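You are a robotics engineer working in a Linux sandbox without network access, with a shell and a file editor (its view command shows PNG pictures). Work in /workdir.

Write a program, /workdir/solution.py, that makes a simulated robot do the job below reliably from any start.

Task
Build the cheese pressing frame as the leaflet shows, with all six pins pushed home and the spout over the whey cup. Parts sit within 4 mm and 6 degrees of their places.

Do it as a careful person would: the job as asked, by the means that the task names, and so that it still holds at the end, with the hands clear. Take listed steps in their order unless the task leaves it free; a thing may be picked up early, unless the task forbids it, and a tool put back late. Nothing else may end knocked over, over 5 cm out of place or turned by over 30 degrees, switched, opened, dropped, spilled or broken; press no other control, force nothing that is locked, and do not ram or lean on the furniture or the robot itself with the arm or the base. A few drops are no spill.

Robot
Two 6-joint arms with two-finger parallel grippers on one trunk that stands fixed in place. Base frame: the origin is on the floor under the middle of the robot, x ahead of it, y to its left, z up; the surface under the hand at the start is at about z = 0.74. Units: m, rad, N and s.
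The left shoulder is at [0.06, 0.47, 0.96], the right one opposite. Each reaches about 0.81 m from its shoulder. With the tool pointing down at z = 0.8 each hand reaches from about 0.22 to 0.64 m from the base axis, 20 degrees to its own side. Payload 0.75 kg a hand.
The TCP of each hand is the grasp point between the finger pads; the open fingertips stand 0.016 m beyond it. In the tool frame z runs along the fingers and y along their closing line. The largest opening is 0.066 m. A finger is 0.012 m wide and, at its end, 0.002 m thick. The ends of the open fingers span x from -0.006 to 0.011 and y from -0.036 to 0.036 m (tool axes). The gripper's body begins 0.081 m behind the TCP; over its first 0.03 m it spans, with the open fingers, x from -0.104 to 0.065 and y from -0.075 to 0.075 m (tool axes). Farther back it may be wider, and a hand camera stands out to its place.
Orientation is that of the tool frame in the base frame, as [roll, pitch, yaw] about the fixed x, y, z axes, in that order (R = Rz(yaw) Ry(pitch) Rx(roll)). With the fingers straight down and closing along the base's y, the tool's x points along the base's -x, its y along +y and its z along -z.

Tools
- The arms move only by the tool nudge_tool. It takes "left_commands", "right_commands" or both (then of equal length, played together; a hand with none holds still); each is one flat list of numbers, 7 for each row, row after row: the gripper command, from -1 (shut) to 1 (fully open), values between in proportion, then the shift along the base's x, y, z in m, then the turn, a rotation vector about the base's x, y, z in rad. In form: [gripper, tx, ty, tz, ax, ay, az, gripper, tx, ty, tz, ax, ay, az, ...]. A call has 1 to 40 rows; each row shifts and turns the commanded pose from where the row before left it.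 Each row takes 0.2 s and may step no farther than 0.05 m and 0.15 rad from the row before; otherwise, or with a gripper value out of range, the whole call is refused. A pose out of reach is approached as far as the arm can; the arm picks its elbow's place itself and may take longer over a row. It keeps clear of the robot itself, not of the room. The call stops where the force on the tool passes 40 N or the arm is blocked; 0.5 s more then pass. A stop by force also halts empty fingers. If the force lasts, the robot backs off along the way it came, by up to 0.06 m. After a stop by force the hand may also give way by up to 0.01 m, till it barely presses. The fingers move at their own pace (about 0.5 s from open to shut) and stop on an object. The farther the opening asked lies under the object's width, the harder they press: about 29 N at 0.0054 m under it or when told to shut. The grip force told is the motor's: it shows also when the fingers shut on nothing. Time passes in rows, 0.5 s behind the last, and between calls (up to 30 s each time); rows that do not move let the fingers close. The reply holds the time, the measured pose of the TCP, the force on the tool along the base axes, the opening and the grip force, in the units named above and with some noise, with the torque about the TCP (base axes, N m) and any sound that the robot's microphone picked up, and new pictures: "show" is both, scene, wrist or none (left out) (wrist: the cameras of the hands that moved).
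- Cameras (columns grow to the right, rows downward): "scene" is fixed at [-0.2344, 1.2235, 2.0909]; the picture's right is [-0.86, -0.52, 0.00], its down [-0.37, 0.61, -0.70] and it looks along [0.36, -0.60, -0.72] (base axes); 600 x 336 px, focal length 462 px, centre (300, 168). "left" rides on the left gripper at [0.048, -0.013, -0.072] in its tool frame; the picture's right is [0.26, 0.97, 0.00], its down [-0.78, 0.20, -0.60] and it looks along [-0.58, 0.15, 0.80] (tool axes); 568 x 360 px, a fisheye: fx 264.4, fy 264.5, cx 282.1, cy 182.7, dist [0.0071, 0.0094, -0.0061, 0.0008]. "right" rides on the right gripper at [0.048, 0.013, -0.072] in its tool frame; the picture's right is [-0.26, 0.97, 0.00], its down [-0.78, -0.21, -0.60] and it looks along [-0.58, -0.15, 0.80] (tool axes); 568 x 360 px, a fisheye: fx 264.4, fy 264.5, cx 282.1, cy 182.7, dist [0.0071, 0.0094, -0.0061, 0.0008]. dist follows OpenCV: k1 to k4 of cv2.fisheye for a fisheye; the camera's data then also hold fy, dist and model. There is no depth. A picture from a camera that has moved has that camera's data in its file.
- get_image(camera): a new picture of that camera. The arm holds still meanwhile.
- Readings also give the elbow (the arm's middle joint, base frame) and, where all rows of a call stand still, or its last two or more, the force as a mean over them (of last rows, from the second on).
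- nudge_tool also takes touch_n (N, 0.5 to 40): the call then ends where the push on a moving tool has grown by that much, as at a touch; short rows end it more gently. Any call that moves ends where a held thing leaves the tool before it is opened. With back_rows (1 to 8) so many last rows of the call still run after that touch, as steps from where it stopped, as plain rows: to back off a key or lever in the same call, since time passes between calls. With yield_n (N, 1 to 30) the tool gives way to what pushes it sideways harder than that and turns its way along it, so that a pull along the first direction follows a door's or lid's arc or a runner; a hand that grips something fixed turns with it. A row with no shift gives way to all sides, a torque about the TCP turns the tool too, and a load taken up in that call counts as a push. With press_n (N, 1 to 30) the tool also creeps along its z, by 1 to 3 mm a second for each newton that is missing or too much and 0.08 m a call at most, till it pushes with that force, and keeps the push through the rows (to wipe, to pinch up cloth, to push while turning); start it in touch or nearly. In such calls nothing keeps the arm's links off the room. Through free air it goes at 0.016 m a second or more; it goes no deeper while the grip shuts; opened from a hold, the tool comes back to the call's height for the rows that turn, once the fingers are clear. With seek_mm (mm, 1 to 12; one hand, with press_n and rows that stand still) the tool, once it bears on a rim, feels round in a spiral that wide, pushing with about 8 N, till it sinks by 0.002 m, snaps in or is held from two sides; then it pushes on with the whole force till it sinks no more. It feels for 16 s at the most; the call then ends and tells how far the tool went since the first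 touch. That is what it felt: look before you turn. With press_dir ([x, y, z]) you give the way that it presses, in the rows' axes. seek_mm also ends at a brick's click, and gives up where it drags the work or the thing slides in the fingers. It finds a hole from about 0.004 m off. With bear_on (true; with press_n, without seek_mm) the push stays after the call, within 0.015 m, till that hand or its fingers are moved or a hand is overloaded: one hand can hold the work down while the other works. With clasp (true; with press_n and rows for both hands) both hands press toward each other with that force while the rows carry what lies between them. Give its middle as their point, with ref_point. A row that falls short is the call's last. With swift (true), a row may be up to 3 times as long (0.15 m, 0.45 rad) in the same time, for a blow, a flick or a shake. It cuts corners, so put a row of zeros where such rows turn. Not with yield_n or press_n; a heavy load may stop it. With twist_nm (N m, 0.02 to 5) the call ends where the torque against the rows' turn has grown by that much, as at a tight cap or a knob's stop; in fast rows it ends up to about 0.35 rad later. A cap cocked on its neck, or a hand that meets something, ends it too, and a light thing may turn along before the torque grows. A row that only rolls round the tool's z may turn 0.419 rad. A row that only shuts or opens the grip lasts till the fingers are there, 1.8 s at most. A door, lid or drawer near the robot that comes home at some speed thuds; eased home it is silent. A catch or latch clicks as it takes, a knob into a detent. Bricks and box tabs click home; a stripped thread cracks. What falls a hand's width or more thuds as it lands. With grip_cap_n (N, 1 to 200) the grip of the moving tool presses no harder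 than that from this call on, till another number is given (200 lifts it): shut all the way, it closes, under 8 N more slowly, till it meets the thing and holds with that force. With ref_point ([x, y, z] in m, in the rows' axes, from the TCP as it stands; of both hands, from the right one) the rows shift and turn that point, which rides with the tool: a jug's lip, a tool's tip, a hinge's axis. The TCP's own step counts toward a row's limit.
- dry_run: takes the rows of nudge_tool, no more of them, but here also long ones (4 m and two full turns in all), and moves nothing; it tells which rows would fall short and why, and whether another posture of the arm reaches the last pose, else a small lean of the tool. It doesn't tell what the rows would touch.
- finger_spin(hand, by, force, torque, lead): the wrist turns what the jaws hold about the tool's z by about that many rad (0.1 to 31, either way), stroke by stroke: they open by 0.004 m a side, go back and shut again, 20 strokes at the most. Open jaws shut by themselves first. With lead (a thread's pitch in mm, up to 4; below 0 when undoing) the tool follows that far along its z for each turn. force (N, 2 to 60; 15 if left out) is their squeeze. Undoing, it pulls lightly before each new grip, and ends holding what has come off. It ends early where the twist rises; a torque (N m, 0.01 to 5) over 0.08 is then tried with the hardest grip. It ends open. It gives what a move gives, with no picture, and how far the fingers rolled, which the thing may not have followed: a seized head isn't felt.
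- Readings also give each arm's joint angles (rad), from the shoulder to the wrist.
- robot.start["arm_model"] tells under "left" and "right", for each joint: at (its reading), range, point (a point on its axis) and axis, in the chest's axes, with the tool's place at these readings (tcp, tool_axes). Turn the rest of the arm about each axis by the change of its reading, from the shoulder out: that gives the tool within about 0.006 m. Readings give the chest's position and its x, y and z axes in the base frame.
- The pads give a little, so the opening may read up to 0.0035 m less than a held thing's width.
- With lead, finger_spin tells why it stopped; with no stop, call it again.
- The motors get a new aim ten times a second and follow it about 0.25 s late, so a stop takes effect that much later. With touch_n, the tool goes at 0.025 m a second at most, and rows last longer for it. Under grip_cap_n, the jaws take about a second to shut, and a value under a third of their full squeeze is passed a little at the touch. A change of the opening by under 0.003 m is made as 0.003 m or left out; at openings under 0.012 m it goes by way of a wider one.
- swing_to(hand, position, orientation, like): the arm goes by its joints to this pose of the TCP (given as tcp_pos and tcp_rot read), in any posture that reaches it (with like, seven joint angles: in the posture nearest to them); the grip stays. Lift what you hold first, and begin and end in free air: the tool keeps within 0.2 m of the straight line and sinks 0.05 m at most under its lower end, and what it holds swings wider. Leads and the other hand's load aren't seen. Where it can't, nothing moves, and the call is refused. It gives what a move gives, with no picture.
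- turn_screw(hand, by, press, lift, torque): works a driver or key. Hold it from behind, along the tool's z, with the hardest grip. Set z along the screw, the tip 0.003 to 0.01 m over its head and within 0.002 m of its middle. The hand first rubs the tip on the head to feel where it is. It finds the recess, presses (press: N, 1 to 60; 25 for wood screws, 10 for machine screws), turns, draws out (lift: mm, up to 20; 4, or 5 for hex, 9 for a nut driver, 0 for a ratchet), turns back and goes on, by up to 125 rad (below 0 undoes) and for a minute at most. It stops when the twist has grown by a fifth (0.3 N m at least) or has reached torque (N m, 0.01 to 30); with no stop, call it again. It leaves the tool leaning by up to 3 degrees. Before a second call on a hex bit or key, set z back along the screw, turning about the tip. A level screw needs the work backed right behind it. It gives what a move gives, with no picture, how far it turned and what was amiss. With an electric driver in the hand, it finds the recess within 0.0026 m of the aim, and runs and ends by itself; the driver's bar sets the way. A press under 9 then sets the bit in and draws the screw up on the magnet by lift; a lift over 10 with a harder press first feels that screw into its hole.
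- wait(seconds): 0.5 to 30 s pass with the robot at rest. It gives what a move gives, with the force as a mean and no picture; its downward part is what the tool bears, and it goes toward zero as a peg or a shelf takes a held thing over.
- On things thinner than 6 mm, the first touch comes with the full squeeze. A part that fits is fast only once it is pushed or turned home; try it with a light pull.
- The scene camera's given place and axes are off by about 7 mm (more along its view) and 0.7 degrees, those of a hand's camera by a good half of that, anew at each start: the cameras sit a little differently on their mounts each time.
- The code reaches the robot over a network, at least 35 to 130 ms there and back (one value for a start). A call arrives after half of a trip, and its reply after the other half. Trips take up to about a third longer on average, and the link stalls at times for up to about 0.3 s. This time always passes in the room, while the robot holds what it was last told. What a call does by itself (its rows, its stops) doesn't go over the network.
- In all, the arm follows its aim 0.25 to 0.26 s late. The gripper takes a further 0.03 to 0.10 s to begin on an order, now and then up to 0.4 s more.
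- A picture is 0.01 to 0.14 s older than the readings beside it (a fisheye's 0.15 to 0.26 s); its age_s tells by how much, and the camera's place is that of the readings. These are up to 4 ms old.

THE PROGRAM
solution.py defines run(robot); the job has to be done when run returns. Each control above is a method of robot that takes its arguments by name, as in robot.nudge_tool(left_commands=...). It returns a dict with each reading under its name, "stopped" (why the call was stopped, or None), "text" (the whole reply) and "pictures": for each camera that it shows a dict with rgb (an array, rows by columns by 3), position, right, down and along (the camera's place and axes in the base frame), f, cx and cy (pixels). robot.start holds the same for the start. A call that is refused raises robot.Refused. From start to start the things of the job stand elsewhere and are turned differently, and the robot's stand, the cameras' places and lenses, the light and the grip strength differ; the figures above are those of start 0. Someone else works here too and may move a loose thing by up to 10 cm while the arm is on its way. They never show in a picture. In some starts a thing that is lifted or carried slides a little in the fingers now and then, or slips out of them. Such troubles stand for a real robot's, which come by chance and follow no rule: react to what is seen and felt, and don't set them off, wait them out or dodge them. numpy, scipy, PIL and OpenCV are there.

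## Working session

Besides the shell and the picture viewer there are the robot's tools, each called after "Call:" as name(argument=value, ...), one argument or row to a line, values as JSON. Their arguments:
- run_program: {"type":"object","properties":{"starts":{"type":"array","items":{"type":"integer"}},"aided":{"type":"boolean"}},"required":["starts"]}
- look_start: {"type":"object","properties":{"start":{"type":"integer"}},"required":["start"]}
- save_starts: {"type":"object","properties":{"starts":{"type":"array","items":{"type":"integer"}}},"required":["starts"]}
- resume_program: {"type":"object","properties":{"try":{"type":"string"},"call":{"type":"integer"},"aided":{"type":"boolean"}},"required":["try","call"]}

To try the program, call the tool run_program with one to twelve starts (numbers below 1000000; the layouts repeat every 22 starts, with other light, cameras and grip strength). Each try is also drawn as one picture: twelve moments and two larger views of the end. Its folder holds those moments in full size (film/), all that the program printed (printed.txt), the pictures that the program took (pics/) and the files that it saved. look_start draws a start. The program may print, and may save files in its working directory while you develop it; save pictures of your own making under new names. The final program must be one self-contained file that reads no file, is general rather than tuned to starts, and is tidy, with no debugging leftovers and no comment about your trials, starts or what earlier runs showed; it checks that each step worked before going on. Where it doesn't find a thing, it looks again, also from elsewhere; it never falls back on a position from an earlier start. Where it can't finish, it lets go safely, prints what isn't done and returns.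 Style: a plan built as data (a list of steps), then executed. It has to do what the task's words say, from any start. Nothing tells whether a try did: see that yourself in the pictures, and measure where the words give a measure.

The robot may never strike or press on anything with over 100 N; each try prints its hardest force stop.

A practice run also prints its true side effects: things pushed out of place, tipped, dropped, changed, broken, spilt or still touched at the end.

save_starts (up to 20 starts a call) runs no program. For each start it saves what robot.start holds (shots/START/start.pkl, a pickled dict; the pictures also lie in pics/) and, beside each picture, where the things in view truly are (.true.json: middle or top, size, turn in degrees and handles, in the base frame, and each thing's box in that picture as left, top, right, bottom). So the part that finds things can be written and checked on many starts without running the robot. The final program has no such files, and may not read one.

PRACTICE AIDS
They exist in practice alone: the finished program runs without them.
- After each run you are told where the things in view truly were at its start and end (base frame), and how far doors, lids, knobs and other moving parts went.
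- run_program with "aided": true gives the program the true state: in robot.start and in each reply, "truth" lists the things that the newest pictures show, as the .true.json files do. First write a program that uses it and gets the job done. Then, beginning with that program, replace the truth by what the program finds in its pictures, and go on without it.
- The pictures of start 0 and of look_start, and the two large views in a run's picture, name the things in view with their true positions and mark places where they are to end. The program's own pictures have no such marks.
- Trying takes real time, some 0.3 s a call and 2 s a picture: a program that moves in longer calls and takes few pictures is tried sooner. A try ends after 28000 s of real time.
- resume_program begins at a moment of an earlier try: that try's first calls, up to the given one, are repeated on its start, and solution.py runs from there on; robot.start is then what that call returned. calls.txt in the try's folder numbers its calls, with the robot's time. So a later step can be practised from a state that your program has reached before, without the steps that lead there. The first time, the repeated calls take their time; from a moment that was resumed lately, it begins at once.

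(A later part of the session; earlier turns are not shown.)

```bash
cd /workdir && cat src/p_workshop.py src/m_plan.py
```

```text
# ---------------------------------------------------------------- working through the plan

class Workshop(Fitter):
    """Chooses the next move toward the plan's first open step, and sorts out what goes wrong on the way."""

    TRIES = 16

    def open_steps(self):
        return [step for step in PLAN if step.name not in self.parts]

    def loose(self):
        return [thing for thing in self.belief.things if not (thing.lost or thing.kind in FIXED or thing in self.parts.values())]

    def neighbours(self, bodies, within):
        """The loose things near some bodies, the nearest first."""
        gaps = {thing: min(body.shape.distance(carry(inverse(body.pose) @ thing.pose, part_skin(thing.kind))).min() for body in bodies)
                for thing in self.loose() if not thing.holder}
        return sorted((thing for thing in gaps if gaps[thing] < within), key=gaps.get)

    def fittings(self, planner, step):
        """The holds that can fit a step's part. One hand holds the lever and the other pins it, each leaving the other room."""
        fittings = planner.fittings(self.seat(step))
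        if step.until and step.until not in self.parts:
            for side, served in fittings.items():
                for grip, hold in served.items():
                    hold.cost += 0 if leaves_room(side, grip) else RELAY_COST + 2.5
        if any(earlier.until == step.name for earlier in PLAN):
            fittings.pop("right", None)
        return fittings

    def plan(self, step, without=(), ghosts=()):
        """The best move that brings a part nearer to the step's seat."""
        belief, seat = self.belief, self.seat(step)
        things = [thing for thing in self.loose() if thing.kind == step.kind and thing not in without]
        planners = ([Planner(belief, thing, without, ghosts) for thing in things if thing.holder]
                    or [Planner(belief, thing, without, ghosts, replace(seat, pose=thing.pose, depth=0)) for thing in things if self.engaged(thing, step)]
                    or [Planner(belief, thing, without, ghosts) for thing in things])
        if not planners:
            return NO_MOVE
        fittings = self.fittings(planners[0], step)
        move = min((planner.direct(fittings) for planner in planners), key=cost_of)
        if move.cost > RELAY_COST + 0.8 and not planners[0].berth.mates and any(fittings.values()):
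            planner = min(planners, key=Planner.ease)
            move = min(move, planner.relay(fittings), key=cost_of)
            if move.pick is None:
                move = planner.pass_on(easiest(fittings).side)
        return move

    def clearing(self, thing, without=(), shunned=()):
        """A move that takes a loose thing away from the frame and from some other bodies."""
        centres = [self.parts["base"].pose[:3, 3]] + [carry(body.pose, body.shape.ball[0]) for body in shunned]

        def dislike(places):
            return sum(4 * np.clip(1 - np.linalg.norm((places - centre)[:, :2], axis=1) / 0.24, 0, 1) for centre in centres)

        planner = Planner(self.belief, thing, without)
        fittings = self.fittings(planner, next(step for step in self.open_steps() if step.kind == thing.kind))
        move = planner.relay(fittings, dislike) if any(fittings.values()) else NO_MOVE
        return move if move.pick else planner.relay(None, dislike)

    def unblocked(self, plan, bodies):
        """The move that a plan gives or, where that is poor, one that clears away a neighbour of these bodies first."""
        move = plan(())
        if move.cost < POOR or any(thing.holder for thing in self.loose()):
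            return move
        near = self.neighbours(bodies, 0.07)[:5]
        for without in [(thing,) for thing in near] + [near] * (len(near) > 1):
            freed = plan(without).cost + len(without) - 1
            for blocker in without:
                if freed + RELAY_COST < move.cost:
                    clearing = self.clearing(blocker, shunned=bodies)
                    move = min(move, replace(clearing, cost=clearing.cost + freed), key=cost_of)
        return move

    def rescue(self, step):
        """A move that saves a loose thing from being shut in by the step's part, if one would be."""
        ghost = Body(SHAPES[step.kind], self.seat(step).pose)
        for thing in self.neighbours([Body(ghost.shape, frame([*ghost.pose[:2, 3], TABLE], ghost.pose[:3, :3]))], 0.13):
            if thing.kind != step.kind:
                later = Planner(self.belief, thing, ghosts=[(side, ghost) for side in SIDES]).ease()
                if later > POOR - RELAY_COST and Planner(self.belief, thing).ease() < later - 1:
                    move = self.clearing(thing)
                    if move.pick:
                        return move
        return None

    def next_move(self, step):
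        """The next move toward a step. Before a part is held in its seat, the next one is laid ready for the other hand."""
        if not any(map(self.belief.held, SIDES)):
            move = self.rescue(step)
            if move:
                return move
            if step.until and step.until not in self.parts:
                ghosts = [("left", Body(SHAPES[name], self.seat(step).pose)) for name in ("steadying hand", step.kind)]
                move = self.move_for(STEPS[step.until], ghosts)
                if move.spot:
                    return move
        return self.move_for(step)

    def move_for(self, step, ghosts=()):
        bodies = [Body(thing.shape, thing.pose) for thing in self.loose() if thing.kind == step.kind and not thing.holder]
        return self.unblocked(lambda without: self.plan(step, without, ghosts), bodies + [Body(SHAPES[step.kind], self.seat(step).pose)])

    def advance(self, step):
        """Makes one move toward a step."""
        belief = self.belief
        carried = next((thing for thing in self.loose() if thing.holder), None)
        if not carried:
            for kind in sorted({thing.kind for thing in belief.things if thing.lost}):
                self.find(kind, False)
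        if not any(map(belief.held, SIDES)) and all(thing.kind != step.kind for thing in self.loose()):
            self.find(step.kind)
        move = self.next_move(step) if not carried or carried.kind == step.kind else NO_MOVE
        if carried and not move.pick:
            move = self.clearing(carried)
        if move.pick:
            if not move.thing.holder:
                self.take(move.thing, move.pick, move.spot is not None or not self.engaged(move.thing, step))
            if move.spot:
                self.put(move.thing, move.spot)
            else:
                self.fit(move.thing, step)
        for earlier in PLAN:
            if earlier.name in self.parts and self.parts[earlier.name].holder and (earlier.until in self.parts or not move.pick):
                self.release(self.parts[earlier.name], earlier)
        if not move.pick:
            raise Setback(f"there is no way to bring the {step.kind}")

    def recover(self):
        """Takes stock of what the hands hold. What has shifted in the fingers will be set down and taken anew."""
        for side, hand in self.hands.items():
            thing = self.belief.held(side)
            if thing:
                hand.jaws(0.0)
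                if hand.limb.gap < 1 * MM:
                    self.belief.detach(thing, spread(0.05, 1.0))
                    thing.lost = True
                    self.parts = {name: part for name, part in self.parts.items() if part is not thing}
                elif not self.holding(thing):
                    thing.grip = replace(thing.grip, width=hand.limb.gap + 1 * MM, makeshift=True)

    def work(self):
        """Carries out the open steps in their order."""
        tries = collections.Counter()
        while self.open_steps():
            step = self.open_steps()[0]
            tries[step.name] += 1
            if tries[step.name] > self.TRIES:
                raise Hopeless(f"the {step.name} could not be fitted")
            try:
                self.advance(step)
            except Setback as setback:
                print(f"{step.name}: {setback}")
                self.recover()

    def recheck(self):
        """Looks at each pin once more, since the later work may have shaken it out a little."""
        for step in PLAN:
            if step.kind == "pin":
                thing = self.parts[step.name]
                try:
                    self.finish(self.hands[self.nearer(thing.pose[:3, 3])], thing, step, 1 * MM, True, (2.5, 3))
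                except Setback as setback:
                    print(f"{step.name}, at the last check: {setback}")

    def prepare(self):
        self.survey()
        self.parts["base"] = self.belief.of_kind("base")[0]

    def withdraw(self):
        """Sets down what the hands still hold, and takes them clear of the work."""
        for side, hand in self.hands.items():
            with contextlib.suppress(Setback):
                thing = self.belief.held(side)
                if thing:
                    move = Planner(self.belief, thing).relay() if thing not in self.parts.values() else NO_MOVE
                    if move.spot:
                        self.put(thing, move.spot)
                    else:
                        self.let_go(thing, np.zeros((6, 6)))
                hand.park()


def run(robot):
    shop = Workshop(robot)
    try:
        shop.prepare()
        shop.work()
        shop.recheck()
    except Hopeless as trouble:
        print(f"Stopped, since {trouble}. Not done: {', '.join(step.name for step in shop.open_steps())}.")
    shop.withdraw()


# ---------------------------------------------------------------- the leaflet's steps

@dataclass
class Mouth:
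    """An opening of a mate and the point of the part that goes into it, each in its own frame, and how deep (all in mm)."""
    mate: str
    at: tuple
    tip: tuple
    depth: float


@dataclass
class Step:
    """Fits a kind of part, from then on known by its name, into one or two mouths (the outer one first).

    A part that would tip is held in its seat until the later step that is named has been done.
    """
    name: str
    kind: str
    mouths: tuple
    way: tuple = (0, 0, 1)
    until: str = None


def seat_step(kind, *mouths, until=None):
    return Step(kind, kind, mouths, until=until)


def pin_step(name, *holes):
    """Each hole is given by its part and its place on that part's near face."""
    return Step(name, "pin", tuple(Mouth(mate, at, (40, 0, 0), 40 - at[0] + holes[0][1][0]) for mate, at in holes), (-1, 0, 0))


FOOT = (0, 0, 0)
PLAN = [
    seat_step("short post", Mouth("base", (0, -85, 56), FOOT, 36)),
    seat_step("tall post", Mouth("base", (0, 85, 56), FOOT, 36)),
    pin_step("right socket pin", ("base", (-16.5, -85, 42))),
    pin_step("left socket pin", ("base", (-16.5, 85, 42))),
    seat_step("cup", Mouth("base", (-96.7, 0, 9), FOOT, 6)),
    seat_step("dish", Mouth("base", (0, 0, 26), FOOT, 6)),
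    seat_step("mould", Mouth("dish", (0, 0, 8.2), FOOT, 4.2)),
    seat_step("follower", Mouth("mould", (0, 0, 59.9), FOOT, 18)),
    seat_step("guide bar", Mouth("tall post", (0, 0, 194.6), (0, 85, 0.2), 79.8), Mouth("short post", (0, 0, 154.8), (0, -85, 0.2), 40)),
    pin_step("right bar pin", ("short post", (-10.6, 0, 142.2))),
    pin_step("left bar pin", ("tall post", (-10.6, 0, 142.2))),
    seat_step("plunger", Mouth("guide bar", (0, 0, 17.6), FOOT, 56.3)),
    seat_step("lever", Mouth("plunger", (0, 0, 118.8), FOOT, 24.8), Mouth("tall post", (0, 0, 194.6), (0, 85, 0), 24.8), until="pivot pin"),
    pin_step("pivot pin", ("tall post", (-10.6, 0, 180.6)), ("lever", (-5.4, 85, 10.8))),
    pin_step("plunger pin", ("plunger", (-9.7, 0, 104)), ("lever", (-5.4, 0, 10.8))),
    seat_step("peg", Mouth("lever", (0, -150.2, 20.6), FOOT, 15.2)),
    seat_step("large weight", Mouth("peg", (0, 0, 80.5), FOOT, 61.5)),
    seat_step("middling weight", Mouth("peg", (0, 0, 80.5), FOOT, 45.5)),
    seat_step("small weight", Mouth("peg", (0, 0, 80.5), FOOT, 29.5)),
]
STEPS = {step.name: step for step in PLAN}


def seat_of(step, poses, mates=(), height=0.0, anchor=None):
    """The berth of a step's part, given the poses of the parts before it by name.

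    With a height it is that far out of its seat, and with an anchor exactly in line with that mouth.
    """
    rotation = poses[step.mouths[0].mate if len(step.mouths) == 1 else "base"][:3, :3]
    way, ends = np.array(step.way, float), []
    for mouth in step.mouths:
        inside = mouth.depth * MM - height
        ends.append(carry(poses[mouth.mate], np.array(mouth.at) * MM - way * max(inside, 0)) + rotation @ way * max(-inside, 0))
    ends, tips = np.array(ends), np.array([mouth.tip for mouth in step.mouths]) * MM
    if (tips != tips[0]).any():
        rotation = turn(np.cross(unit(rotation @ (tips[1] - tips[0])), unit(ends[1] - ends[0]))) @ rotation
    origins = ends - tips @ rotation.T
    origin = origins[[anchor is None or mouth.tip == anchor.tip for mouth in step.mouths]].mean(0)
    return Berth(frame(origin, rotation), rotation @ way, step.mouths[0].depth * MM, mates)
```

```bash
cd /workdir && cat src/n_lookout.py src/o_fitter.py
```

```text
# ---------------------------------------------------------------- looking round

class Hopeless(Exception):
    """The job cannot be finished."""


class Lookout:
    """Takes pictures and keeps the belief up with them."""

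    BASE_GUESSES = [(0.42, 0.1), (0.42, -0.03), (0.42, 0.22), (0.54, 0.1), (0.33, 0.1), (0.5, -0.15), (0.5, 0.3)]
    SWEEP = {"left": [(0.6, 0.17), (0.64, 0.42), (0.48, 0.56), (0.3, 0.52), (0.4, 0.34), (0.27, 0.17)],
             "right": [(0.58, -0.1), (0.66, -0.33), (0.52, -0.48), (0.3, -0.46), (0.42, -0.27), (0.28, -0.13)]}

    def __init__(self, robot):
        self.robot, self.belief = robot, Belief(robot.start)
        self.hands = {side: Hand(robot, self.belief, side) for side in SIDES}

    def use(self, side):
        """This hand, with the other one out of its way unless that holds something."""
        if not self.belief.held(other_side(side)):
            self.hands[other_side(side)].park()
        return self.hands[side]

    def look(self, side, lax=False, slacks=None):
        """Takes a picture, and returns for each known thing whether it showed (None if it was out of sight)."""
        belief, limb = self.belief, self.belief.limbs[side]
        shot = Shot(belief, side, self.robot.get_image(camera=side)["pictures"][side])
        if limb.anchors < 3 and limb.gap > 0.9 * MAX_GAP:
            shot.calibrate()
        if limb.anchors < 2:
            bases = belief.of_kind("base")
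            shot.discover(["base"], 0.5)
            limb.anchors += bool(shot.track(bases[0]) if bases else belief.of_kind("base"))
            if limb.anchors < 2:
                return {}
        limb.anchors += 1
        seen = shot.track_all(slacks or {})
        for thing, shown in seen.items():
            sure = thing.fitted or thing.holder or thing.kind == "base" or thing.kind in FIXED and thing.sightings > 2
            if shown is False and not sure and shot.well_placed(thing.pose, thing.shape):
                thing.lost = True
        shot.map_table()
        shot.discover(KINDS, *((0.58, 0.7) if lax else ()))
        belief.lay_pins()
        return seen

    def inspect(self, side, target, distance, lowest=60, tried=None, **options):
        """Looks at a point, from a new direction if eyes that were tried are listed. Returns None if it cannot."""
        hand = self.use(side)
        for joints in viewpoints(self.belief, side, target, distance, lowest, tried or ()):
            try:
                hand.travel(joints)
            except Setback:
                continue
            if hand.opening < MAX_GAP and not self.belief.held(side):
                hand.jaws(MAX_GAP)
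            if tried is not None:
                tried.append(self.belief.camera(side)[:3, 3])
            return self.look(side, **options)
        return None

    def nearer(self, point):
        """The side whose arm is free and nearer to a point."""
        return min(SIDES, key=lambda side: np.linalg.norm(self.belief.limbs[side].chain.shoulder - point) + bool(self.belief.held(side)))

    def survey(self):
        """Ties each arm to the base plate, and sweeps the table with it."""
        belief = self.belief
        for side in SIDES:
            tried = []
            for guess in self.BASE_GUESSES:
                bases = belief.of_kind("base")
                self.inspect(side, carry(bases[0].pose, [-0.02, 0, 0.02]) if bases else np.array([*guess, TABLE]), 0.36, 65, tried)
                if belief.limbs[side].anchors >= 2:
                    break
            else:
                raise Hopeless("the base plate is not to be seen")
            for place in self.SWEEP[side]:
                self.inspect(side, np.array([*place, TABLE]), 0.34, 68)
        for _ in range(2):
            belief.table.outline(belief.known())
            self.follow_hints()
            self.confirm()
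            for kind in KINDS:
                self.find(kind)
        belief.table.outline(belief.known())

    def study(self, shape, pose, tried=None, **options):
        """Looks at a shape from above, with the nearer hand."""
        centre = carry(pose, shape.ball[0])
        return self.inspect(self.nearer(centre), centre, 0.2 + shape.ball[1], 65, tried, **options)

    def confirm(self):
        """Looks again at each thing that has seldom shown, and gives it up if it does not show now."""
        for thing in self.belief.things:
            if thing.sightings < 3 and not thing.lost:
                thing.lost = not (self.study(thing.shape, thing.pose) or {}).get(thing)

    def follow_hints(self, lax=False):
        """Looks closer at what earlier pictures seemed to show of the missing things."""
        belief, tried = self.belief, []
        for _ in range(10):
            belief.hints = [hint for hint in belief.hints if belief.missing(hint.kind.name) and not belief.occupied(hint.kind.name, hint.pose)]
            if not belief.hints:
                return
            hint = max(belief.hints, key=lambda hint: hint.merit)
            belief.hints.remove(hint)
            self.study(hint.kind.shape, hint.pose, tried, lax=lax)

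    def find(self, kind, everywhere=True):
        """Searches for the missing things of a kind: round where they were, and then all over the table."""
        belief, tried = self.belief, []
        places = [thing.pose[:2, 3] + shift for shift in ((0, 0), (0.07, 0), (-0.07, 0), (0, 0.08), (0, -0.08))
                  for thing in belief.things if thing.kind == kind and thing.lost]
        if everywhere:
            places += [place + belief.rng.uniform(-0.06, 0.06, 2) for _ in range(2) for side in SIDES for place in self.SWEEP[side]]
        for count, place in enumerate(places):
            if not belief.missing(kind):
                break
            target = np.array([*place, TABLE])
            self.inspect(self.nearer(target), target, 0.3, 68, tried, lax=count > 12)
            self.follow_hints(count > 12)


# ---------------------------------------------------------------- handling parts

class Fitter(Lookout):
    """The skills that take a part, set it down and fit it."""

    SQUEEZE = {"cup": 14}

    def __init__(self, robot):
        super().__init__(robot)
        self.parts = {}     # what is in its place, by name

    def poses(self):
        """Where each part is, or will be once it is fitted."""
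        poses = {name: self.belief.pose(thing) for name, thing in self.parts.items()}
        for step in PLAN:
            if step.name not in poses:
                poses[step.name] = seat_of(step, poses).pose
        return poses

    def seat(self, step, height=0.0, anchor=None):
        return seat_of(step, self.poses(), tuple(self.parts.values()), height, anchor)

    def sight(self, side, thing):
        """Looks at a loose thing, which has to be about where it was thought to be."""
        before = thing.pose
        self.belief.loosen(thing, spread([0.7 * MM, 0.7 * MM, 0.2 * MM], [0.2 * DEG, 0.2 * DEG, 1 * DEG]))
        shown = self.look(side).get(thing)
        moved = farthest(thing.shape, before, thing.pose)
        if shown is False or moved > 8 * MM:
            thing.lost = shown is False and (thing.lost or moved < 2 * MM)
            raise Setback(f"the {thing.kind} is not where it was")
        return shown

    def holding(self, thing):
        gap = self.belief.limbs[thing.holder].gap
        return max(thing.grip.width - 4.5 * MM, 1 * MM) < gap < thing.grip.width + (7 if thing.grip.makeshift else 3) * MM

    def check_grip(self, thing):
        if not self.holding(thing):
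            raise Setback(f"the jaws stand at {self.belief.limbs[thing.holder].gap / MM:.1f} mm on the {thing.kind}")

    def take(self, thing, pick, lift=True):
        belief, hand, grip = self.belief, self.use(pick.side), pick.grip

        def grasp():
            return thing.pose @ pick.symmetry @ grip.tool

        hand.travel_to(backed(grasp(), BACK_OFF))
        roomy = Scene(belief, hand.side).room(hand.limb.joints + hand.limb.offsets, MAX_GAP)[1] > 3 * MM
        if roomy and hand.opening < MAX_GAP:
            hand.jaws(MAX_GAP)
        shown = self.sight(hand.side, thing)
        hand.jaws(pick.gap)
        hand.glide(backed(grasp(), 22 * MM))
        if not (self.sight(hand.side, thing) or shown):
            thing.lost = True
            raise Setback(f"the {thing.kind} does not show")
        hand.glide(backed(grasp(), 12 * MM))
        for back in (5 * MM, 0):
            goal = backed(grasp(), back)
            hand.steer(goal, carry(goal, grip.pad), goal[:3, 2])
        hand.jaws(0.0, grip_cap_n=self.SQUEEZE.get(thing.kind, 200))
        thing.pose = thing.pose @ pick.symmetry
        belief.attach(thing, hand.side, grip)
        if not self.holding(thing):
            self.let_go(thing, KINDS[thing.kind].doubt(4 * MM), pick.gap)
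            raise Setback(f"the jaws have not caught the {thing.kind}")
        if lift:
            hand.glide(shifted(hand.limb.tool(), STAND_OFF * EZ))
            self.check_grip(thing)
        self.watch(thing)

    def watch(self, thing, slip=1.0):
        """Looks how a part sits in the fingers now."""
        tool = self.belief.limbs[thing.holder].tool()
        back = leverage(carry(tool, thing.grip.pad), self.belief.pose(thing)[:3, 3])
        swinging = spread(0, (0, 0, 2.5 * DEG * (thing.kind == "dish")), self.belief.pose(thing)[:3, :3])
        sliding = back @ (spread(np.array([1, 0.15, 1]) * MM, np.array([0.3, 2, 0.3]) * DEG, tool[:3, :3]) + swinging) @ back.T
        self.belief.loosen(thing, slip ** 2 * sliding)
        return self.look(thing.holder, slacks={thing: 36 * sliding}).get(thing)

    def tool_for(self, thing, pose):
        return pose @ inverse(thing.pose)

    def bring(self, thing, berth):
        """Carries a held part to where it stands off from a berth."""
        hand = self.use(thing.holder)
        for _ in range(3):
            grip = replace(thing.grip, tool=inverse(thing.pose))
            hold = holds(Scene(self.belief, hand.side, alone=True), thing.kind, berth, [grip], False).get(grip)
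            if hold is None:
                raise Setback(f"the {thing.kind} cannot be placed as it is held")
            before = thing.pose = thing.pose @ inverse(hold.symmetry)
            hand.travel_to(self.tool_for(thing, shifted(berth.pose, (berth.depth + STAND_OFF) * berth.way)))
            self.check_grip(thing)
            self.watch(thing, 2.0)
            if farthest(thing.shape, before, thing.pose) < 6 * MM:
                return

    def let_go(self, thing, cov, opening=None):
        hand = self.hands[thing.holder]
        self.belief.detach(thing, cov)
        hand.jaws(opening or opening_for(thing.grip.width))
        hand.glide(backed(hand.limb.tool(), BACK_OFF))
        return hand

    def put(self, thing, spot):
        """Sets a held part down on the table."""
        hand = self.hands[thing.holder]
        self.bring(thing, spot)
        hand.glide(self.tool_for(thing, shifted(spot.pose, 7 * MM * EZ)))
        lowest = carry(self.belief.pose(thing), thing.shape.skeleton)[:, 2].min()
        hand.push(shifted(hand.limb.tool(), (TABLE - lowest) * EZ), -0.7 * EZ)
        hand.relax()
        self.let_go(thing, KINDS[thing.kind].doubt(2 * MM) + spread(1 * MM, 1 * DEG))
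        self.look(hand.side)

    def height(self, thing, step):
        """How far a part stands out from its seat."""
        seat, tips = self.seat(step), np.array([mouth.tip for mouth in step.mouths]) * MM
        return ((carry(self.belief.pose(thing), tips) - carry(seat.pose, tips)) @ seat.way).mean()

    def line(self, thing, step, mouth, aside=np.zeros(3)):
        """For any height, the tool's pose that holds a part in line with a mouth, and where the part's tip is then."""
        def at(height):
            pose = shifted(self.seat(step, height, mouth).pose, aside)
            return self.tool_for(thing, pose), carry(pose, np.array(mouth.tip) * MM)

        return at

    def enter(self, thing, step, mouth):
        """Lines a part up with a mouth and starts it in. Where it meets the rim, it tries a little to each side."""
        hand, depth, way, pin = self.hands[thing.holder], mouth.depth * MM, self.seat(step).way, thing.kind == "pin"
        over, inside = depth + 3 * MM, max(depth - (15 if pin else 8) * MM, -1 * MM)
        enough, (first, second) = min(inside + 4 * MM, (depth + inside) / 2), across(way)
        for attempt, aside in enumerate(np.array([0 * way, 0 * way, first, -first, second, -second]) * (1.6 if pin else 0.9) * MM):
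            line = self.line(thing, step, mouth, aside)
            ready = line(over)[0]
            run_up = hand.run_up(ready, 12 * MM * way) if mouth is step.mouths[0] else 10 * MM * way
            hand.glide(shifted(ready, run_up), 4 * MM)
            self.watch(thing, 1.0 if attempt else 0.5)
            self.steady()
            hand.close_in(*line(over), way, (0.45, 0.55, 1), (0.9 if pin else 0.65) * MM)
            height = hand.slide(line, way, inside, 4 if pin else 2.5, pin)
            if height > enough and attempt and depth > 10 * MM and not pin:
                hand.relax()
                hand.seek(-way, 8)
                height = self.height(thing, step)
            if height < enough:
                return
            hand.relax()
            self.unsettle()
        hand.glide(shifted(hand.limb.tool(), (step.mouths[0].depth * MM + STAND_OFF - height) * way))
        thing.grip = replace(thing.grip, makeshift=True)
        raise Setback(f"the {thing.kind} does not go in")

    def steady(self):
        """Keeps a part that is still held in its seat in line with its inner mouth."""
        for step in PLAN:
            thing = self.parts.get(step.name)
            if thing and thing.holder:
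                self.hands[thing.holder].close_in(*self.line(thing, step, step.mouths[-1])(0.3 * MM), EX, (), 0.8 * MM)

    def unsettle(self):
        """The parts have some play in their seats, and may have shifted at a touch."""
        for part in self.parts.values():
            if part.kind != "base":
                self.belief.loosen(part, spread([0.3 * MM, 0.3 * MM, 0.1 * MM], 0.5 * DEG))

    def engaged(self, thing, step):
        """Whether a part is well inside its outer mouth."""
        height, mouth = self.height(thing, step), step.mouths[0]
        tip = np.array(mouth.tip) * MM
        aside = carry(self.belief.pose(thing), tip) - carry(self.seat(step, height).pose, tip)
        return -8 * MM < height < (mouth.depth - 6) * MM and mouth.depth > 10 and np.linalg.norm(aside) < 5 * MM

    def fit(self, thing, step):
        """Brings a held part into its seat, mouth by mouth."""
        hand, seat = self.hands[thing.holder], self.seat(step)
        stays = step.until and step.until not in self.parts and leaves_room(hand.side, thing.grip)
        if self.engaged(thing, step):
            thing.pose = thing.pose @ max(GRIPS[thing.kind][1], key=lambda turned: np.sum((self.belief.pose(thing) @ turned * seat.pose)[:3, :3]))
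        else:
            self.bring(thing, seat)
        home, most = (2 * MM, 2.5) if stays else (0.5 * MM if thing.kind == "pin" else -1 * MM, 7)
        for mouth, following in zip(step.mouths, step.mouths[1:] + (None,)):
            if self.height(thing, step) > mouth.depth * MM - 3 * MM:
                self.enter(thing, step, mouth)
            goal = (following.depth + 20) * MM if following else home
            if self.height(thing, step) > goal + 2.5 * MM:
                hand.slide(self.line(thing, step, mouth), seat.way, goal, most, thing.kind == "pin", 1.2 * MM)
        if stays:
            self.parts[step.name] = thing
            self.watch(thing)
            self.steady()
        else:
            self.release(thing, step)

    def release(self, thing, step):
        """Lets go of a part in its seat."""
        self.parts.pop(step.name, None)
        self.hands[thing.holder].relax()
        height = max(self.height(thing, step), 0) * (thing.kind == "pin")
        hand = self.let_go(thing, np.zeros((6, 6)))
        self.unsettle()
        self.finish(hand, thing, step, height, thing.kind == "dish")

    def finish(self, hand, thing, step, height, anew, limits=(1.2, 2.2)):
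        """Makes sure that a part is in its seat. A pin is pushed with the fingertips while it stands out by more than a limit."""
        thing.fitted = True
        shown = self.review(hand, thing, step, height, anew)
        for limit in limits:
            if thing.kind == "pin" and not thing.lost and self.engaged(thing, step) and (not shown or self.height(thing, step) > limit * MM):
                shown = self.review(self.poke(thing, step), thing, step, 1 * MM)
        if thing.lost or self.flaw(thing, step) > 1:
            thing.fitted = False
            raise Setback(f"the {thing.kind} is not in its place")
        self.parts[step.name] = thing

    def poke(self, thing, step):
        """Pushes a pin home by its knob, with the fingers shut."""
        seat, out = self.seat(step), max(self.height(thing, step), 0)
        end = carry(seat.pose, KNOB_END)
        side, home = prod(self.belief, thing, end, seat, out + 14 * MM)
        if side is None:
            raise Setback("no fingertip can get at the pin")
        hand = self.use(side)

        def line(height):
            return shifted(home, height * seat.way), end + height * seat.way

        hand.jaws(0.0)
        hand.travel_to(line(out + 14 * MM)[0])
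        self.look(side)
        hand.close_in(*line(out + 4 * MM), seat.way, (0.6, 1), 1.5 * MM)
        hand.slide(line, seat.way, -9 * MM, 7, True)
        hand.relax()
        hand.glide(line(10 * MM)[0])
        hand.glide(backed(hand.limb.tool(), 40 * MM))
        hand.jaws(0.5 * MAX_GAP)
        self.unsettle()
        return hand

    def flaw(self, thing, step):
        """How far a part is from its seat, as a share of what will do."""
        seat, centre = self.seat(step).pose, thing.shape.ball[0]
        angle = turn_of(thing.pose[:3, :3] @ seat[:3, :3].T)
        if len(GRIPS[thing.kind][1]) > 2:
            angle = np.cross(angle, seat[:3, 0 if thing.kind == "pin" else 2])
        shift = np.linalg.norm(carry(thing.pose, centre) - carry(seat, centre))
        return max(shift / (3.5 * MM), np.linalg.norm(angle) / ((6 if thing.kind == "pin" else 4) * DEG))

    def review(self, hand, thing, step, height, anew=False):
        """Looks at a part that should stand out from its seat by about a height: from where the hand is, or from a new viewpoint."""
        seat, tried, dish = self.seat(step, height), [], thing.kind == "dish"
        axes, target = np.column_stack([*across(seat.way), seat.way]), carry(seat.pose, SPOUT if dish else thing.shape.ball[0])
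        doubt = spread(np.array([0.6, 0.6, 2]) * MM, np.array([1.5, 1.5, 6 if dish else 1.5]) * DEG, axes)
        self.belief.tie(thing, self.parts[step.mouths[0].mate], seat.pose, doubt)
        slacks = {thing: spread(np.array([2, 2, 8]) * MM, 4 * DEG, axes)}
        shown = None if anew else self.look(hand.side, slacks=slacks).get(thing)
        for _ in range(2 + anew):
            if not shown or thing.kind != "pin" and 1 < self.flaw(thing, step) < 2:
                seen = self.inspect(hand.side, target, 0.15 + thing.shape.ball[1], 65 if dish else 35, tried, slacks=slacks)
                shown = (seen or {}).get(thing) or shown
        thing.lost = shown is False
        return shown
```

```bash
cd /workdir && cat src/k_planner.py src/l_motion.py
```

```text
# ---------------------------------------------------------------- choosing arms, grips, spots and viewpoints

@dataclass
class Berth:
    """Where a part is taken or left: its pose there, the way out, how far that runs in its mates, and the mates."""
    pose: np.ndarray
    way: np.ndarray = field(default_factory=EZ.copy)
    depth: float = 0.0
    mates: tuple = ()


@dataclass
class Hold:
    """How an arm serves a berth: the grip, the symmetry that the part is turned by, and the opening of the jaws."""
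    cost: float
    side: str
    grip: Grip
    symmetry: np.ndarray
    gap: float


@dataclass
class Move:
    """The next move of a part: the hold that picks it up, and the spot for it if it cannot go straight to its seat."""
    cost: float
    thing: Thing
    pick: Hold
    spot: Berth = None


BACK_OFF = 60 * MM      # the open hand comes and goes this far along its fingers
STAND_OFF = 25 * MM     # a part is brought this near to its mates by a free route
RELAY_COST = 1.6        # of setting a part down and taking it anew; an easy hold costs nothing
POOR = 4.5
NO_MOVE = Move(np.inf, None, None)
EYE = np.array([48, 0, -72]) * MM   # the camera, in the tool's frame
SPOUT = np.array([-76, 0, 28]) * MM
KNOB_END = np.array([-21.5, 0, -1]) * MM


@functools.cache
def usable_grips(kind):
    """The grips in which the part stays clear of the palm. Those that hide its leading end or its spout from the camera cost more."""
    palm, grips = hand_skin()[0][~hand_skin()[1].any(1)], []
    for grip in GRIPS[kind][0]:
        if SHAPES[kind].distance(carry(grip.tool, palm)).min() > 5 * MM:
            end = carry(inverse(grip.tool), {"pin": (0.04, 0, 0), "dish": SPOUT}.get(kind, (0, 0, 0)))
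            hidden = end[0] > EYE[0] and kind not in ("lever", "guide bar") or kind == "dish" and abs(end[1]) < 0.05
            grips.append(replace(grip, cost=grip.cost + 0.5 * hidden))
    return grips


def stations(tools, berth):
    """Tool poses on the way of the open hand to the part, and on the way of the part out of the berth."""
    backs, outs = np.array([0, 0.2, 0.5, 1]) * BACK_OFF, np.linspace(0, berth.depth + STAND_OFF, 4)[1:]
    poses = np.repeat(tools[:, None], len(backs) + len(outs), 1)
    poses[:, :len(backs), :3, 3] -= backs[:, None] * tools[:, None, :3, 2]
    poses[:, len(backs):, :3, 3] += outs[:, None] * berth.way
    return poses, len(backs)


def strains(limb, tools):
    joints = limb.chain.solve(tools).reshape(tools.shape[:-2] + (6,))
    return limb.chain.strain(joints - limb.offsets), joints


def right_way_up(kind, pose):
    """The symmetries that leave a part, as it lies, with that side up for which its grips are made."""
    ups = (pose @ GRIPS[kind][1])[:, 2, :3] @ (-EY if KINDS[kind].resting[2, 1] else EZ)
    return GRIPS[kind][1][ups > ups.max() - 0.02]


def opening_for(width, spare=8 * MM):
    return np.clip(width + spare, 13 * MM, MAX_GAP)


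def holds(scene, kind, berth, grips, taking):
    """The best hold for each of these grips that can serve the berth."""
    if not grips:
        return {}
    symmetries = GRIPS[kind][1] if berth.mates else right_way_up(kind, berth.pose)
    in_part = np.array([grip.tool for grip in grips])
    which, turned = (grid.ravel() for grid in np.indices((len(grips), len(symmetries))))
    poses, opened = stations(berth.pose @ symmetries[turned] @ in_part[which], berth)
    strain, joints = strains(scene.limb, poses)
    cost = strain.max(1)
    if kind == "pin" and not berth.mates:
        cost += 2 * np.abs((berth.pose @ symmetries[turned])[:, 2, 1])
    keep = np.flatnonzero(cost < 2.5)
    if not len(keep):
        return {}
    which, turned, joints, cost = which[keep], turned[keep], joints[keep], cost[keep]
    widths = np.array([grips[k].width for k in which])

    def crowding(rows, gaps):
        table, rest = (room.reshape(rows.shape[:2]).min(1) for room in scene.room(rows.reshape(-1, 6), np.repeat(gaps, rows.shape[1])))
        return np.where((table > -0.8 * MM) & (rest > -1.2 * MM), 1.2 * np.clip(1 - rest / (8 * MM), 0, 2) ** 2, np.inf)

    cost = cost + crowding(joints[:, opened:], widths) / 2
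    best = {}
    for spare, extra in ((20 * MM, 0.0), (11 * MM, 0.3), (6 * MM, 0.9)) if taking else ((8 * MM, 0.0),):
        gaps = opening_for(widths, spare)
        total = cost + crowding(joints[:, :opened], gaps) + extra
        for k in np.flatnonzero(np.isfinite(total)):
            grip = grips[which[k]]
            if grip not in best or total[k] < best[grip].cost:
                best[grip] = Hold(total[k], scene.side, grip, symmetries[turned[k]], gaps[k])
    return best


def free_spots(belief, thing, count):
    """Random poses in which the part would lie on the bare table clear of all others, and the room round each."""
    table, kind = belief.table, KINDS[thing.kind]
    free = table.top.copy()
    for body in table.fixtures + [Body(other.shape, other.pose) for other in belief.things
                                  if other is not thing and not other.lost and not other.holder]:
        rows, columns = table.cells(carry(body.pose, body.shape.skeleton))
        cv2.fillConvexPoly(free, cv2.convexHull(np.column_stack([columns, rows]).astype(np.int32)), 0)
    room = cv2.distanceTransform(free, cv2.DIST_L2, 5) * table.CELL
    cells = table.grid[(room > 20 * MM) & (table.grid[..., 0] < 0.7)]
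    poses = np.tile(np.eye(4), (count, 1, 1))
    poses[:, :3, :3], poses[:, :3, 3] = rz(belief.rng.uniform(-np.pi, np.pi, count)), cells[belief.rng.integers(len(cells), size=count)]
    poses = poses @ kind.resting
    room = room[table.cells(part_skin(kind.name)[:60] @ poses[:, :3, :3].transpose(0, 2, 1) + poses[:, None, :3, 3])].min(1)
    return poses[room > 11 * MM], room[room > 11 * MM]


def reach_costs(belief, kind, poses, others):
    """For each pose on the table a lower bound on the cost of serving it, with the holds at the move's other end."""
    best = np.full(len(poses), np.inf)
    for side, other in others.items():
        grips = sorted(other, key=lambda grip: grip.cost + other[grip].cost)[:40]
        if grips:
            limb = belief.limbs[side]
            near = np.flatnonzero(np.linalg.norm((poses[:, :3, 3] - limb.chain.shoulder)[:, :2], axis=1) < 0.72)
            in_part = right_way_up(kind, poses[0])[::1 + (kind not in ("pin", "guide bar")), None] @ np.array([grip.tool for grip in grips])
            costs = strains(limb, poses[near, None, None] @ in_part)[0] + [grip.cost + other[grip].cost for grip in grips]
            best[near] = np.minimum(best[near], costs.min((1, 2), initial=np.inf))
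    return best


def cost_of(move):
    return move.cost


def leaves_room(side, grip):
    """Whether a hand that holds the lever like this keeps to the right of the plunger."""
    return side == "right" and carry(grip.tool, hand_skin()[0])[:, 1].max() < -5 * MM


def easiest(served):
    """The best of the holds of both arms, or None."""
    return min((hold for side in served for hold in served[side].values()), key=lambda hold: hold.grip.cost + hold.cost, default=None)


def cheapest(first, second):
    """The cost of the best pair of holds with the same arm and grip, and the first of that pair."""
    pairs = [(grip.cost + hold.cost + second[side][grip].cost, hold)
             for side in first for grip, hold in first[side].items() if grip in second.get(side, ())]
    return min(pairs, key=lambda pair: pair[0], default=(np.inf, None))


class Planner:
    """Works out moves for one part. Things may be thought away, and ghosts (pairs of a side and a body) thought there."""

    def __init__(self, belief, thing, without=(), ghosts=(), berth=None):
        self.belief, self.thing, self.kind, self.berth = belief, thing, thing.kind, berth or Berth(thing.pose)
        self.scenes = {side: Scene(belief, side, (thing, *without), True, [body for whose, body in ghosts if whose == side])
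                       for side in SIDES if belief.held(side) in (None, thing)}

    def serve(self, berth, taking, among=None):
        return {side: holds(scene, self.kind, berth, list(among.get(side, ())) if among else usable_grips(self.kind), taking)
                for side, scene in self.scenes.items()}

    def picks(self):
        if self.thing.holder:
            grip = replace(self.thing.grip, tool=inverse(self.thing.pose), cost=0.0)
            return {self.thing.holder: {grip: Hold(0.0, self.thing.holder, grip, np.eye(4), grip.width)}}
        return self.serve(self.berth, True)

    def ease(self):
        """The cost of the easiest pick."""
        hold = easiest(self.picks)
        return hold.grip.cost + hold.cost if hold else np.inf

    def fittings(self, seat):
        """The holds that can bring the part into a seat. There are none while a loose thing lies in its way."""
        scene = next(iter(self.scenes.values()))
        swept = carry(seat.pose, part_skin(self.kind)) + np.linspace(0, seat.depth + STAND_OFF, 8)[:, None, None] * seat.way
        if scene.distances(swept, [body for thing, body in scene.things.items() if thing not in seat.mates]).min() < 1.5 * MM:
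            return {}
        grips = {side: usable_grips(self.kind) + list(self.picks.get(side, ())) * bool(self.thing.holder) for side in SIDES}
        return self.serve(seat, False, {side: [grip for grip in grips[side] if not grip.makeshift] for side in SIDES})

    def direct(self, fittings):
        cost, pick = cheapest(self.picks, fittings)
        return Move(cost, self.thing, pick)

    def relay(self, fittings=None, dislike=lambda places: 0):
        """The best move to a spot on the table, from which the part can then be fitted (if fittings are given)."""
        best = NO_MOVE
        for enough in (RELAY_COST + 1.5, POOR, POOR + 1):
            best = self.better_relay(best, fittings, dislike)
            if best.cost < enough:
                break
        return best

    def pass_on(self, side):
        """A move that at least brings the part well into the reach of an arm, or nearer to it."""
        def beyond(places):
            return np.maximum(np.linalg.norm((places - self.belief.limbs[side].chain.shoulder)[..., :2], axis=-1) - 0.63, 0)

        now = beyond(carry(self.belief.pose(self.thing) @ inverse(KINDS[self.kind].resting), np.zeros(3)))
        move = self.relay(None, lambda places: np.where(beyond(places) > max(now - 0.015, 0), np.inf, 25 * beyond(places)))
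        return replace(move, cost=move.cost + 2 * RELAY_COST)

    def better_relay(self, best, fittings, dislike):
        """Draws a new set of spots, and tries the most promising ones."""
        poses, room = free_spots(self.belief, self.thing, 12000)
        within = np.ones(len(poses), bool)
        for served in filter(None, (self.picks, fittings)):
            shoulders = np.reshape([self.belief.limbs[side].chain.shoulder[:2] for side in served if served[side]], (-1, 2))
            within &= (np.linalg.norm(poses[:, None, :2, 3] - shoulders, axis=2) < 0.7).any(1)
        plain = RELAY_COST + 0.6 * np.clip(1 - room / (45 * MM), 0, 1) ** 2 + dislike(poses[:, :3, 3])
        within = np.flatnonzero(within & (plain < best.cost))[:900]
        if not len(within):
            return best
        poses, plain = poses[within], plain[within]
        bounds = plain + reach_costs(self.belief, self.kind, poses, self.picks)
        if fittings:
            bounds += reach_costs(self.belief, self.kind, poses, fittings)
        for tried, k in enumerate(np.argsort(bounds)[:40]):
            if bounds[k] + 0.03 * tried >= best.cost:
                break
            spot = Berth(poses[k])
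            cost, pick = cheapest(self.picks, self.serve(spot, False, self.picks))
            if fittings and np.isfinite(cost):
                cost += cheapest(self.serve(spot, True, fittings), fittings)[0]
            if cost + plain[k] < best.cost:
                best = Move(cost + plain[k], self.thing, pick, spot)
        return best


def prod(belief, pin, end, seat, run):
    """The arm and tool pose with which the shut fingertips best meet the end of a pin, coming some way along its axis."""
    tilt, swing, flip = (grid.ravel() * DEG for grid in np.meshgrid([15, 22, 30, 38, 46, 55], [-30, -15, 0, 15, 30], [0, 180]))
    tools = np.tile(np.eye(4), (len(tilt), 1, 1))
    tools[:, :3, :3] = rz(swing) @ ry(-tilt) @ DOWN @ rz(flip)
    corners = np.column_stack([np.where(flip, 8.1, -1.6), 0 * flip, 0 * flip + 16]) * MM
    tools[:, :3, 3] = end - np.einsum("nij,nj->ni", tools[:, :3, :3], corners)
    poses = np.array([[tool, shifted(tool, run * seat.way), backed(shifted(tool, 10 * MM * seat.way), 40 * MM)] for tool in tools])
    best = (np.inf, None, None)
    for side in SIDES:
        if not belief.held(side):
            strain, joints = strains(belief.limbs[side], poses)
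            room = np.minimum(*Scene(belief, side, (pin,), True).room(joints.reshape(-1, 6), 0.0)).reshape(strain.shape).min(1)
            cost = (strain.max(1) + np.where(room > 0, 1.2 * np.clip(1 - room / (8 * MM), 0, 1) ** 2, np.inf) + np.abs(tilt - 30 * DEG)
                    + np.abs(swing) + 0.3 * np.linalg.norm(joints[:, 0] - belief.limbs[side].joints, axis=1))
            if cost.min() < best[0]:
                best = cost.min(), side, tools[cost.argmin()]
    return best[1:]


def viewpoints(belief, side, target, distance, lowest=60, tried=()):
    """Joint angles, best first, from which the camera sees a point clear of the fingers, from at least so many degrees up."""
    limb, scene = belief.limbs[side], Scene(belief, side)
    sight = unit(limb.mount[:3, :3] @ [0, -0.36, 1])
    yaw, pitch, roll, far = (grid.ravel() for grid in np.meshgrid(
        np.arange(-180, 180, 15) * DEG, np.arange(-70, 51, 10) * DEG, np.array([-20, 0, 20]) * DEG, [0.85, 1, 1.2]))
    tools = np.tile(np.eye(4), (len(yaw), 1, 1))
    tools[:, :3, :3] = rz(yaw) @ ry(pitch) @ rx(roll) @ DOWN
    rays = tools[:, :3, :3] @ sight
    eyes = target - rays * distance * far[:, None]
    tools[:, :3, 3] = eyes - tools[:, :3, :3] @ limb.mount[:3, 3]
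    strain, joints = strains(limb, tools)
    cost = (strain + 0.2 * np.linalg.norm(joints - limb.joints, axis=1) + 1.5 * np.abs(np.log(far)) + 0.5 * np.abs(roll)
            + 4 * np.maximum(lowest * DEG - np.arcsin(-rays[:, 2]), 0))
    for eye in tried:
        cost += 2 * np.exp(-np.linalg.norm(eyes - eye, axis=1) / (0.35 * distance))
    order = np.argsort(cost)[:200]
    order = order[np.isfinite(cost[order])]
    if not len(order):
        return []
    held = belief.held(side)
    room = np.minimum(*scene.room(joints[order], MAX_GAP, held and (held.kind, held.pose)))
    cost = np.where(room > 15 * MM, cost[order], np.inf)
    for body in list(scene.things.values()) + scene.fixtures + scene.other:
        into = inverse(body.pose)
        if body.shape.distance(carry(into, [target]))[0] > 12 * MM:
            cost += 2 * body.shape.hides(carry(into, target), carry(into, eyes[order]), 4 * MM)
    return [joints[order[k]] for k in np.argsort(cost)[:4] if np.isfinite(cost[k])]


# ---------------------------------------------------------------- moving a hand

class Setback(Exception):
    """Something has not gone as planned. The belief tells where things stand, and the step is planned anew."""


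class Hand:
    """Moves one arm to true poses. A joint stands still while its aim is within a band round it, which the rows make up for."""

    STIFFNESS = np.array([50, 240, 220, 55, 40, 10])
    PLAY = np.array([2.6, 5.0, 7.8, 2.2, 3.2, 2.3]) * 1e-3
    PLAY_BY_REACH = np.array([0, 21, 3, 0, 0, 0]) * 1e-3
    SAG_BY_REACH = np.array([0, 37, 28, 46, 16, 0]) * 1e-3
    RUN_UP = np.array([5, 14, 12]) * 1e-3

    def __init__(self, robot, belief, side):
        self.robot, self.belief, self.side, self.limb = robot, belief, side, belief.limbs[side]
        self.bias, self.play, self.ways, self.opening, self.parked = np.zeros(6), self.PLAY, np.zeros(6), MAX_GAP, False
        self.aim = self.band(self.limb.joints)[0]

    def band(self, joints):
        """The middle and the half width of the aims at which the joints stay where they are."""
        reach = self.limb.chain.jacobian(joints)[2]
        return joints + self.bias + self.SAG_BY_REACH * reach, self.play + self.PLAY_BY_REACH * np.abs(reach)

    def call(self, rows, **options):
        """Sends rows of steps, and takes in the readings."""
        order = 2 * self.opening / MAX_GAP - 1
        commands = [float(value) for row in rows for value in (order, *row)]
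        reply = self.robot.nudge_tool(**{self.side + "_commands": commands}, **options)
        self.belief.read(reply)
        self.parked = False
        if reply["stopped"]:
            self.aim, self.bias = self.limb.joints.copy(), np.zeros(6)
        return reply

    def drive(self, rows, ways=None):
        """Runs rows to their end. Told which way each joint was driven through free air, it checks where they have got to."""
        rows, start, before = rows + [np.zeros(6)], self.limb.joints, self.ways
        self.ways = np.zeros(6)
        for first in range(0, len(rows), 40):
            stopped = self.call(rows[first:first + 40])["stopped"]
            if stopped:
                raise Setback(f"the {self.side} arm was stopped: {stopped}")
        if ways is not None:
            self.settle(ways, before, self.limb.joints - start)

    def settle(self, ways, before, change):
        """Finds the bands anew. What stays the same from place to place is an error of the aim itself."""
        middle, play = self.band(self.limb.joints)
        slack, far = self.aim - middle, min(np.abs(change).max() / 0.6, 1)
        error = slack - np.where(ways == 0, np.clip(slack, -play, play), ways * play)
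        if np.linalg.norm(self.limb.chain.jacobian(self.limb.joints)[:3] @ error) > (9 + 30 * far) * MM:
            self.relax()
            self.aim = self.band(self.limb.joints)[0]
            raise Setback(f"the {self.side} arm was held up")
        self.ways = np.where(ways * change > 1e-3, ways, 0)
        widening = 0.06 * (self.ways * before < 0) * (far < 0.17) * np.clip(error * ways, -self.PLAY, self.PLAY)
        bias = self.bias + error - widening * ways
        self.bias, self.play = np.clip(bias * (1 - 0.45 * far), -0.035, 0.035), self.play + widening
        self.aim = self.aim + self.bias - bias

    def rows_to(self, aim):
        step = step_to(self.limb.chain.pose(self.aim), self.limb.chain.pose(aim))
        count = int(max(np.linalg.norm(step[:3]) / 0.048, np.linalg.norm(step[3:]) / 0.145)) + 1
        self.aim = aim
        return [step / count] * count

    def follow(self, path):
        """Runs through rows of joint readings."""
        at, rows, ways = self.limb.joints, [], np.zeros(6)
        for joints in path:
            change = np.where(np.abs(joints - at) > 0.4e-3, joints - at, 0)
            at, ways = at + change, np.where(change == 0, ways, np.sign(change))
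            middle, play = self.band(at)
            rows += self.rows_to(middle + ways * play)
        self.drive(rows, ways)

    def relax(self):
        """Stops pushing."""
        self.drive(self.rows_to(self.band(self.limb.joints)[0]))

    def travel(self, goal, exact=False):
        """Goes to true joint angles by a free route. To be exact, it takes stock shortly before the end."""
        limb = self.limb
        corners = Scene(self.belief, self.side).route(goal, limb.gap)
        if corners is None:
            raise Setback(f"the {self.side} arm has no free route")
        path = []
        for start, end in zip(corners, corners[1:]):
            span = np.linalg.norm((end - start) * (0.55, 0.55, 0.45, 0.2, 0.25, 0.2))
            shares = np.linspace(0, 1, int(span / 0.026) + 3)[1:, None]
            shares = 0.5 * shares + 0.25 * (1 - np.cos(np.pi * shares))
            path += [*(start + shares * (end - start)), end]
        path = np.array(path) - limb.offsets
        for leg in np.split(path, [-6] if len(path) > 14 and exact else []):
            self.follow(leg)

    def travel_to(self, tool):
        self.travel(self.limb.chain.solve(tool)[0], True)

    def glide(self, goal, stride=6 * MM):
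        """Goes straight to a true pose."""
        limb, start = self.limb, self.limb.tool()
        step = step_to(start, goal)
        count = int(max(np.linalg.norm(step[:3]), 0.2 * np.linalg.norm(step[3:])) / stride) + 1
        path = limb.chain.solve(np.array([nudged(start, step * share) for share in np.arange(count + 1) / count]))
        path = limb.joints + path[1:] - path[0]
        if not np.isfinite(limb.chain.strain(path, 0.016)).all():
            raise Setback(f"the {self.side} arm cannot reach")
        self.follow([limb.joints + np.clip(path[0] - limb.joints, -0.5e-3, 0.5e-3), *path])

    def run_up(self, goal, natural):
        """A shift much like the natural one, from which each large joint has some way to go to the goal, and one way only."""
        chain = self.limb.chain
        start, end = chain.solve(np.array([shifted(goal, natural), goal]))
        leads = np.array(list(itertools.product(*[[lead] if abs(lead) > least else [least, -least]
                                                  for lead, least in zip(start - end, self.RUN_UP)], [0], [0], [0])))
        shifts = chain.links(end + leads)[2] - chain.links(end)[2]
        return shifts[np.argmin(np.linalg.norm(shifts - natural, axis=1) - 0.9 * shifts @ unit(natural))]

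    def steer(self, goal, point, way):
        """Brings a point of the hand to where it is at a goal pose, finely across the way. A plain shift does this best."""
        limb, tool = self.limb, self.limb.tool()
        tolerance = spread(np.array([0.3, 0.3, 0.9]) * MM, 2 * DEG, np.column_stack([*across(way), way]))
        scale = np.linalg.cholesky(np.linalg.inv(tolerance)).T @ leverage(tool[:3, 3], point)
        miss, effects = scale @ step_to(tool, goal), scale @ limb.chain.jacobian(limb.joints + limb.offsets)
        middle, play = self.band(limb.joints)
        rates, slack = np.linalg.inv(limb.chain.jacobian(self.aim))[:, :3], self.aim - middle
        shift = self.miss(goal, point)
        for wide in np.array([5, 2, 0.7, 0.25]) * MM:
            shifts = np.vstack([shift, self.belief.rng.normal(shift, wide, (400, 3))])
            slacks = slack + shifts @ rates.T
            kept = np.clip(slacks, -play, play)
            doubts = 0.12 * np.abs(kept - np.clip(slack, -play, play)) * np.linalg.norm(effects, axis=0)
            best = np.argmin(((miss - (slacks - kept) @ effects.T) ** 2 + doubts ** 2).sum(1))
            shift, change = shifts[best], (slacks - kept)[best]
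        self.aim = limb.chain.near(shifted(limb.chain.pose(self.aim), shift), self.aim)
        count = int(np.linalg.norm(shift) / (4.5 * MM)) + 1
        self.drive([np.append(shift / count, np.zeros(3))] * count, np.sign(change) * (np.abs(change) > 0.7e-3))

    def miss(self, goal, point):
        """The shift that a point of the hand still has to make."""
        return point - carry(self.limb.tool() @ inverse(goal), point)

    def close_in(self, goal, point, way, shares, tolerance):
        """Steers to a goal pose by shares of what is left, and on until it is met closely enough across the way."""
        for share in shares:
            rest = (share - 1) * self.miss(goal, point)
            self.steer(shifted(goal, rest), point + rest, way)
        for slack in (1, 1.15, 1.4, 1.8):
            miss = self.miss(goal, point)
            if np.linalg.norm(np.cross(miss, way)) < slack * tolerance and abs(miss @ way) < 2.5 * MM:
                return
            self.steer(goal, point, way)

    def push(self, goal, force):
        """Heads for a true pose in touch with something. Each joint is aimed beyond it by as much as the force will bend it."""
        limb = self.limb
        start, end, beyond = limb.chain.solve(np.array([limb.tool(), goal, shifted(goal, force * MM)]))
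        middle, play = self.band(limb.joints + end - start)
        lean = force @ limb.chain.jacobian(end)[:3] / self.STIFFNESS
        self.drive([row / 2 for row in self.rows_to(middle + np.clip((beyond - start) / 1e-3, -1, 1) * play + lean) * 2])

    def slide(self, line, way, goal, most, level, wiggle=0.0):
        """Pushes down a line to a height, as hard as that takes, up to the most. Returns the height reached.

        The line gives the tool's pose and its leading point for a height. The arm is softer on a level line, so the stages
        are shorter there. Where it sticks on the way, the hand tries a wiggle to each side.
        """
        give = ((way @ self.limb.chain.jacobian(self.limb.joints)[:3]) ** 2 / self.STIFFNESS).sum()
        asides = [sign * wiggle * axis for axis in across(way) for sign in (1, -1)]
        height, force, easy, aside, untried = -self.miss(*line(0)) @ way, 0.4, True, np.zeros(3), 4
        for _ in range(36):
            stage = height - np.clip((height + 1 * MM) * easy, 1.5 * MM, (8 if level else 16) * MM)
            stage = goal if stage < goal + 2 * MM * easy else stage
            if stage < 0:
                force = max(force, 3 if level else 1.5)
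            self.push(shifted(line(stage)[0], aside), -force * way)
            before, height = height, -self.miss(*line(0)) @ way
            stuck = height > before - 0.7 * MM
            easy, untried = not stuck and height < stage + 2.5 * MM, untried if stuck else 4
            if stage == goal and height < goal + 2.5 * MM:
                break
            if stuck and wiggle and untried and force > 0.4 * most and height > 4.5 * MM:
                asides, aside, untried = asides[1:] + asides[:1], asides[0], untried - 1
            elif stuck and force >= most:
                break
            else:
                force = np.clip(1.6 * force + 1 if stuck else force + (height - stage) / give, 0.4, most)
        return height

    def seek(self, direction, force):
        """Feels round for an opening, and pushes into it."""
        reply = self.call([np.zeros(6)] * 3, press_n=force, seek_mm=4, press_dir=[float(value) for value in direction])
        if not reply["stopped"]:
            self.aim = self.limb.chain.near(shifted(self.limb.chain.pose(self.band(self.limb.joints)[0]), direction * force * MM), self.aim)

    def jaws(self, opening, **options):
        self.opening = opening
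        self.call([np.zeros(6)] * 3, **options)

    def park(self):
        if not self.parked:
            self.travel(self.limb.chain.solve(frame([0.28, -0.5 * self.limb.chain.sign, 1.02], DOWN))[0])
            self.parked = True
```

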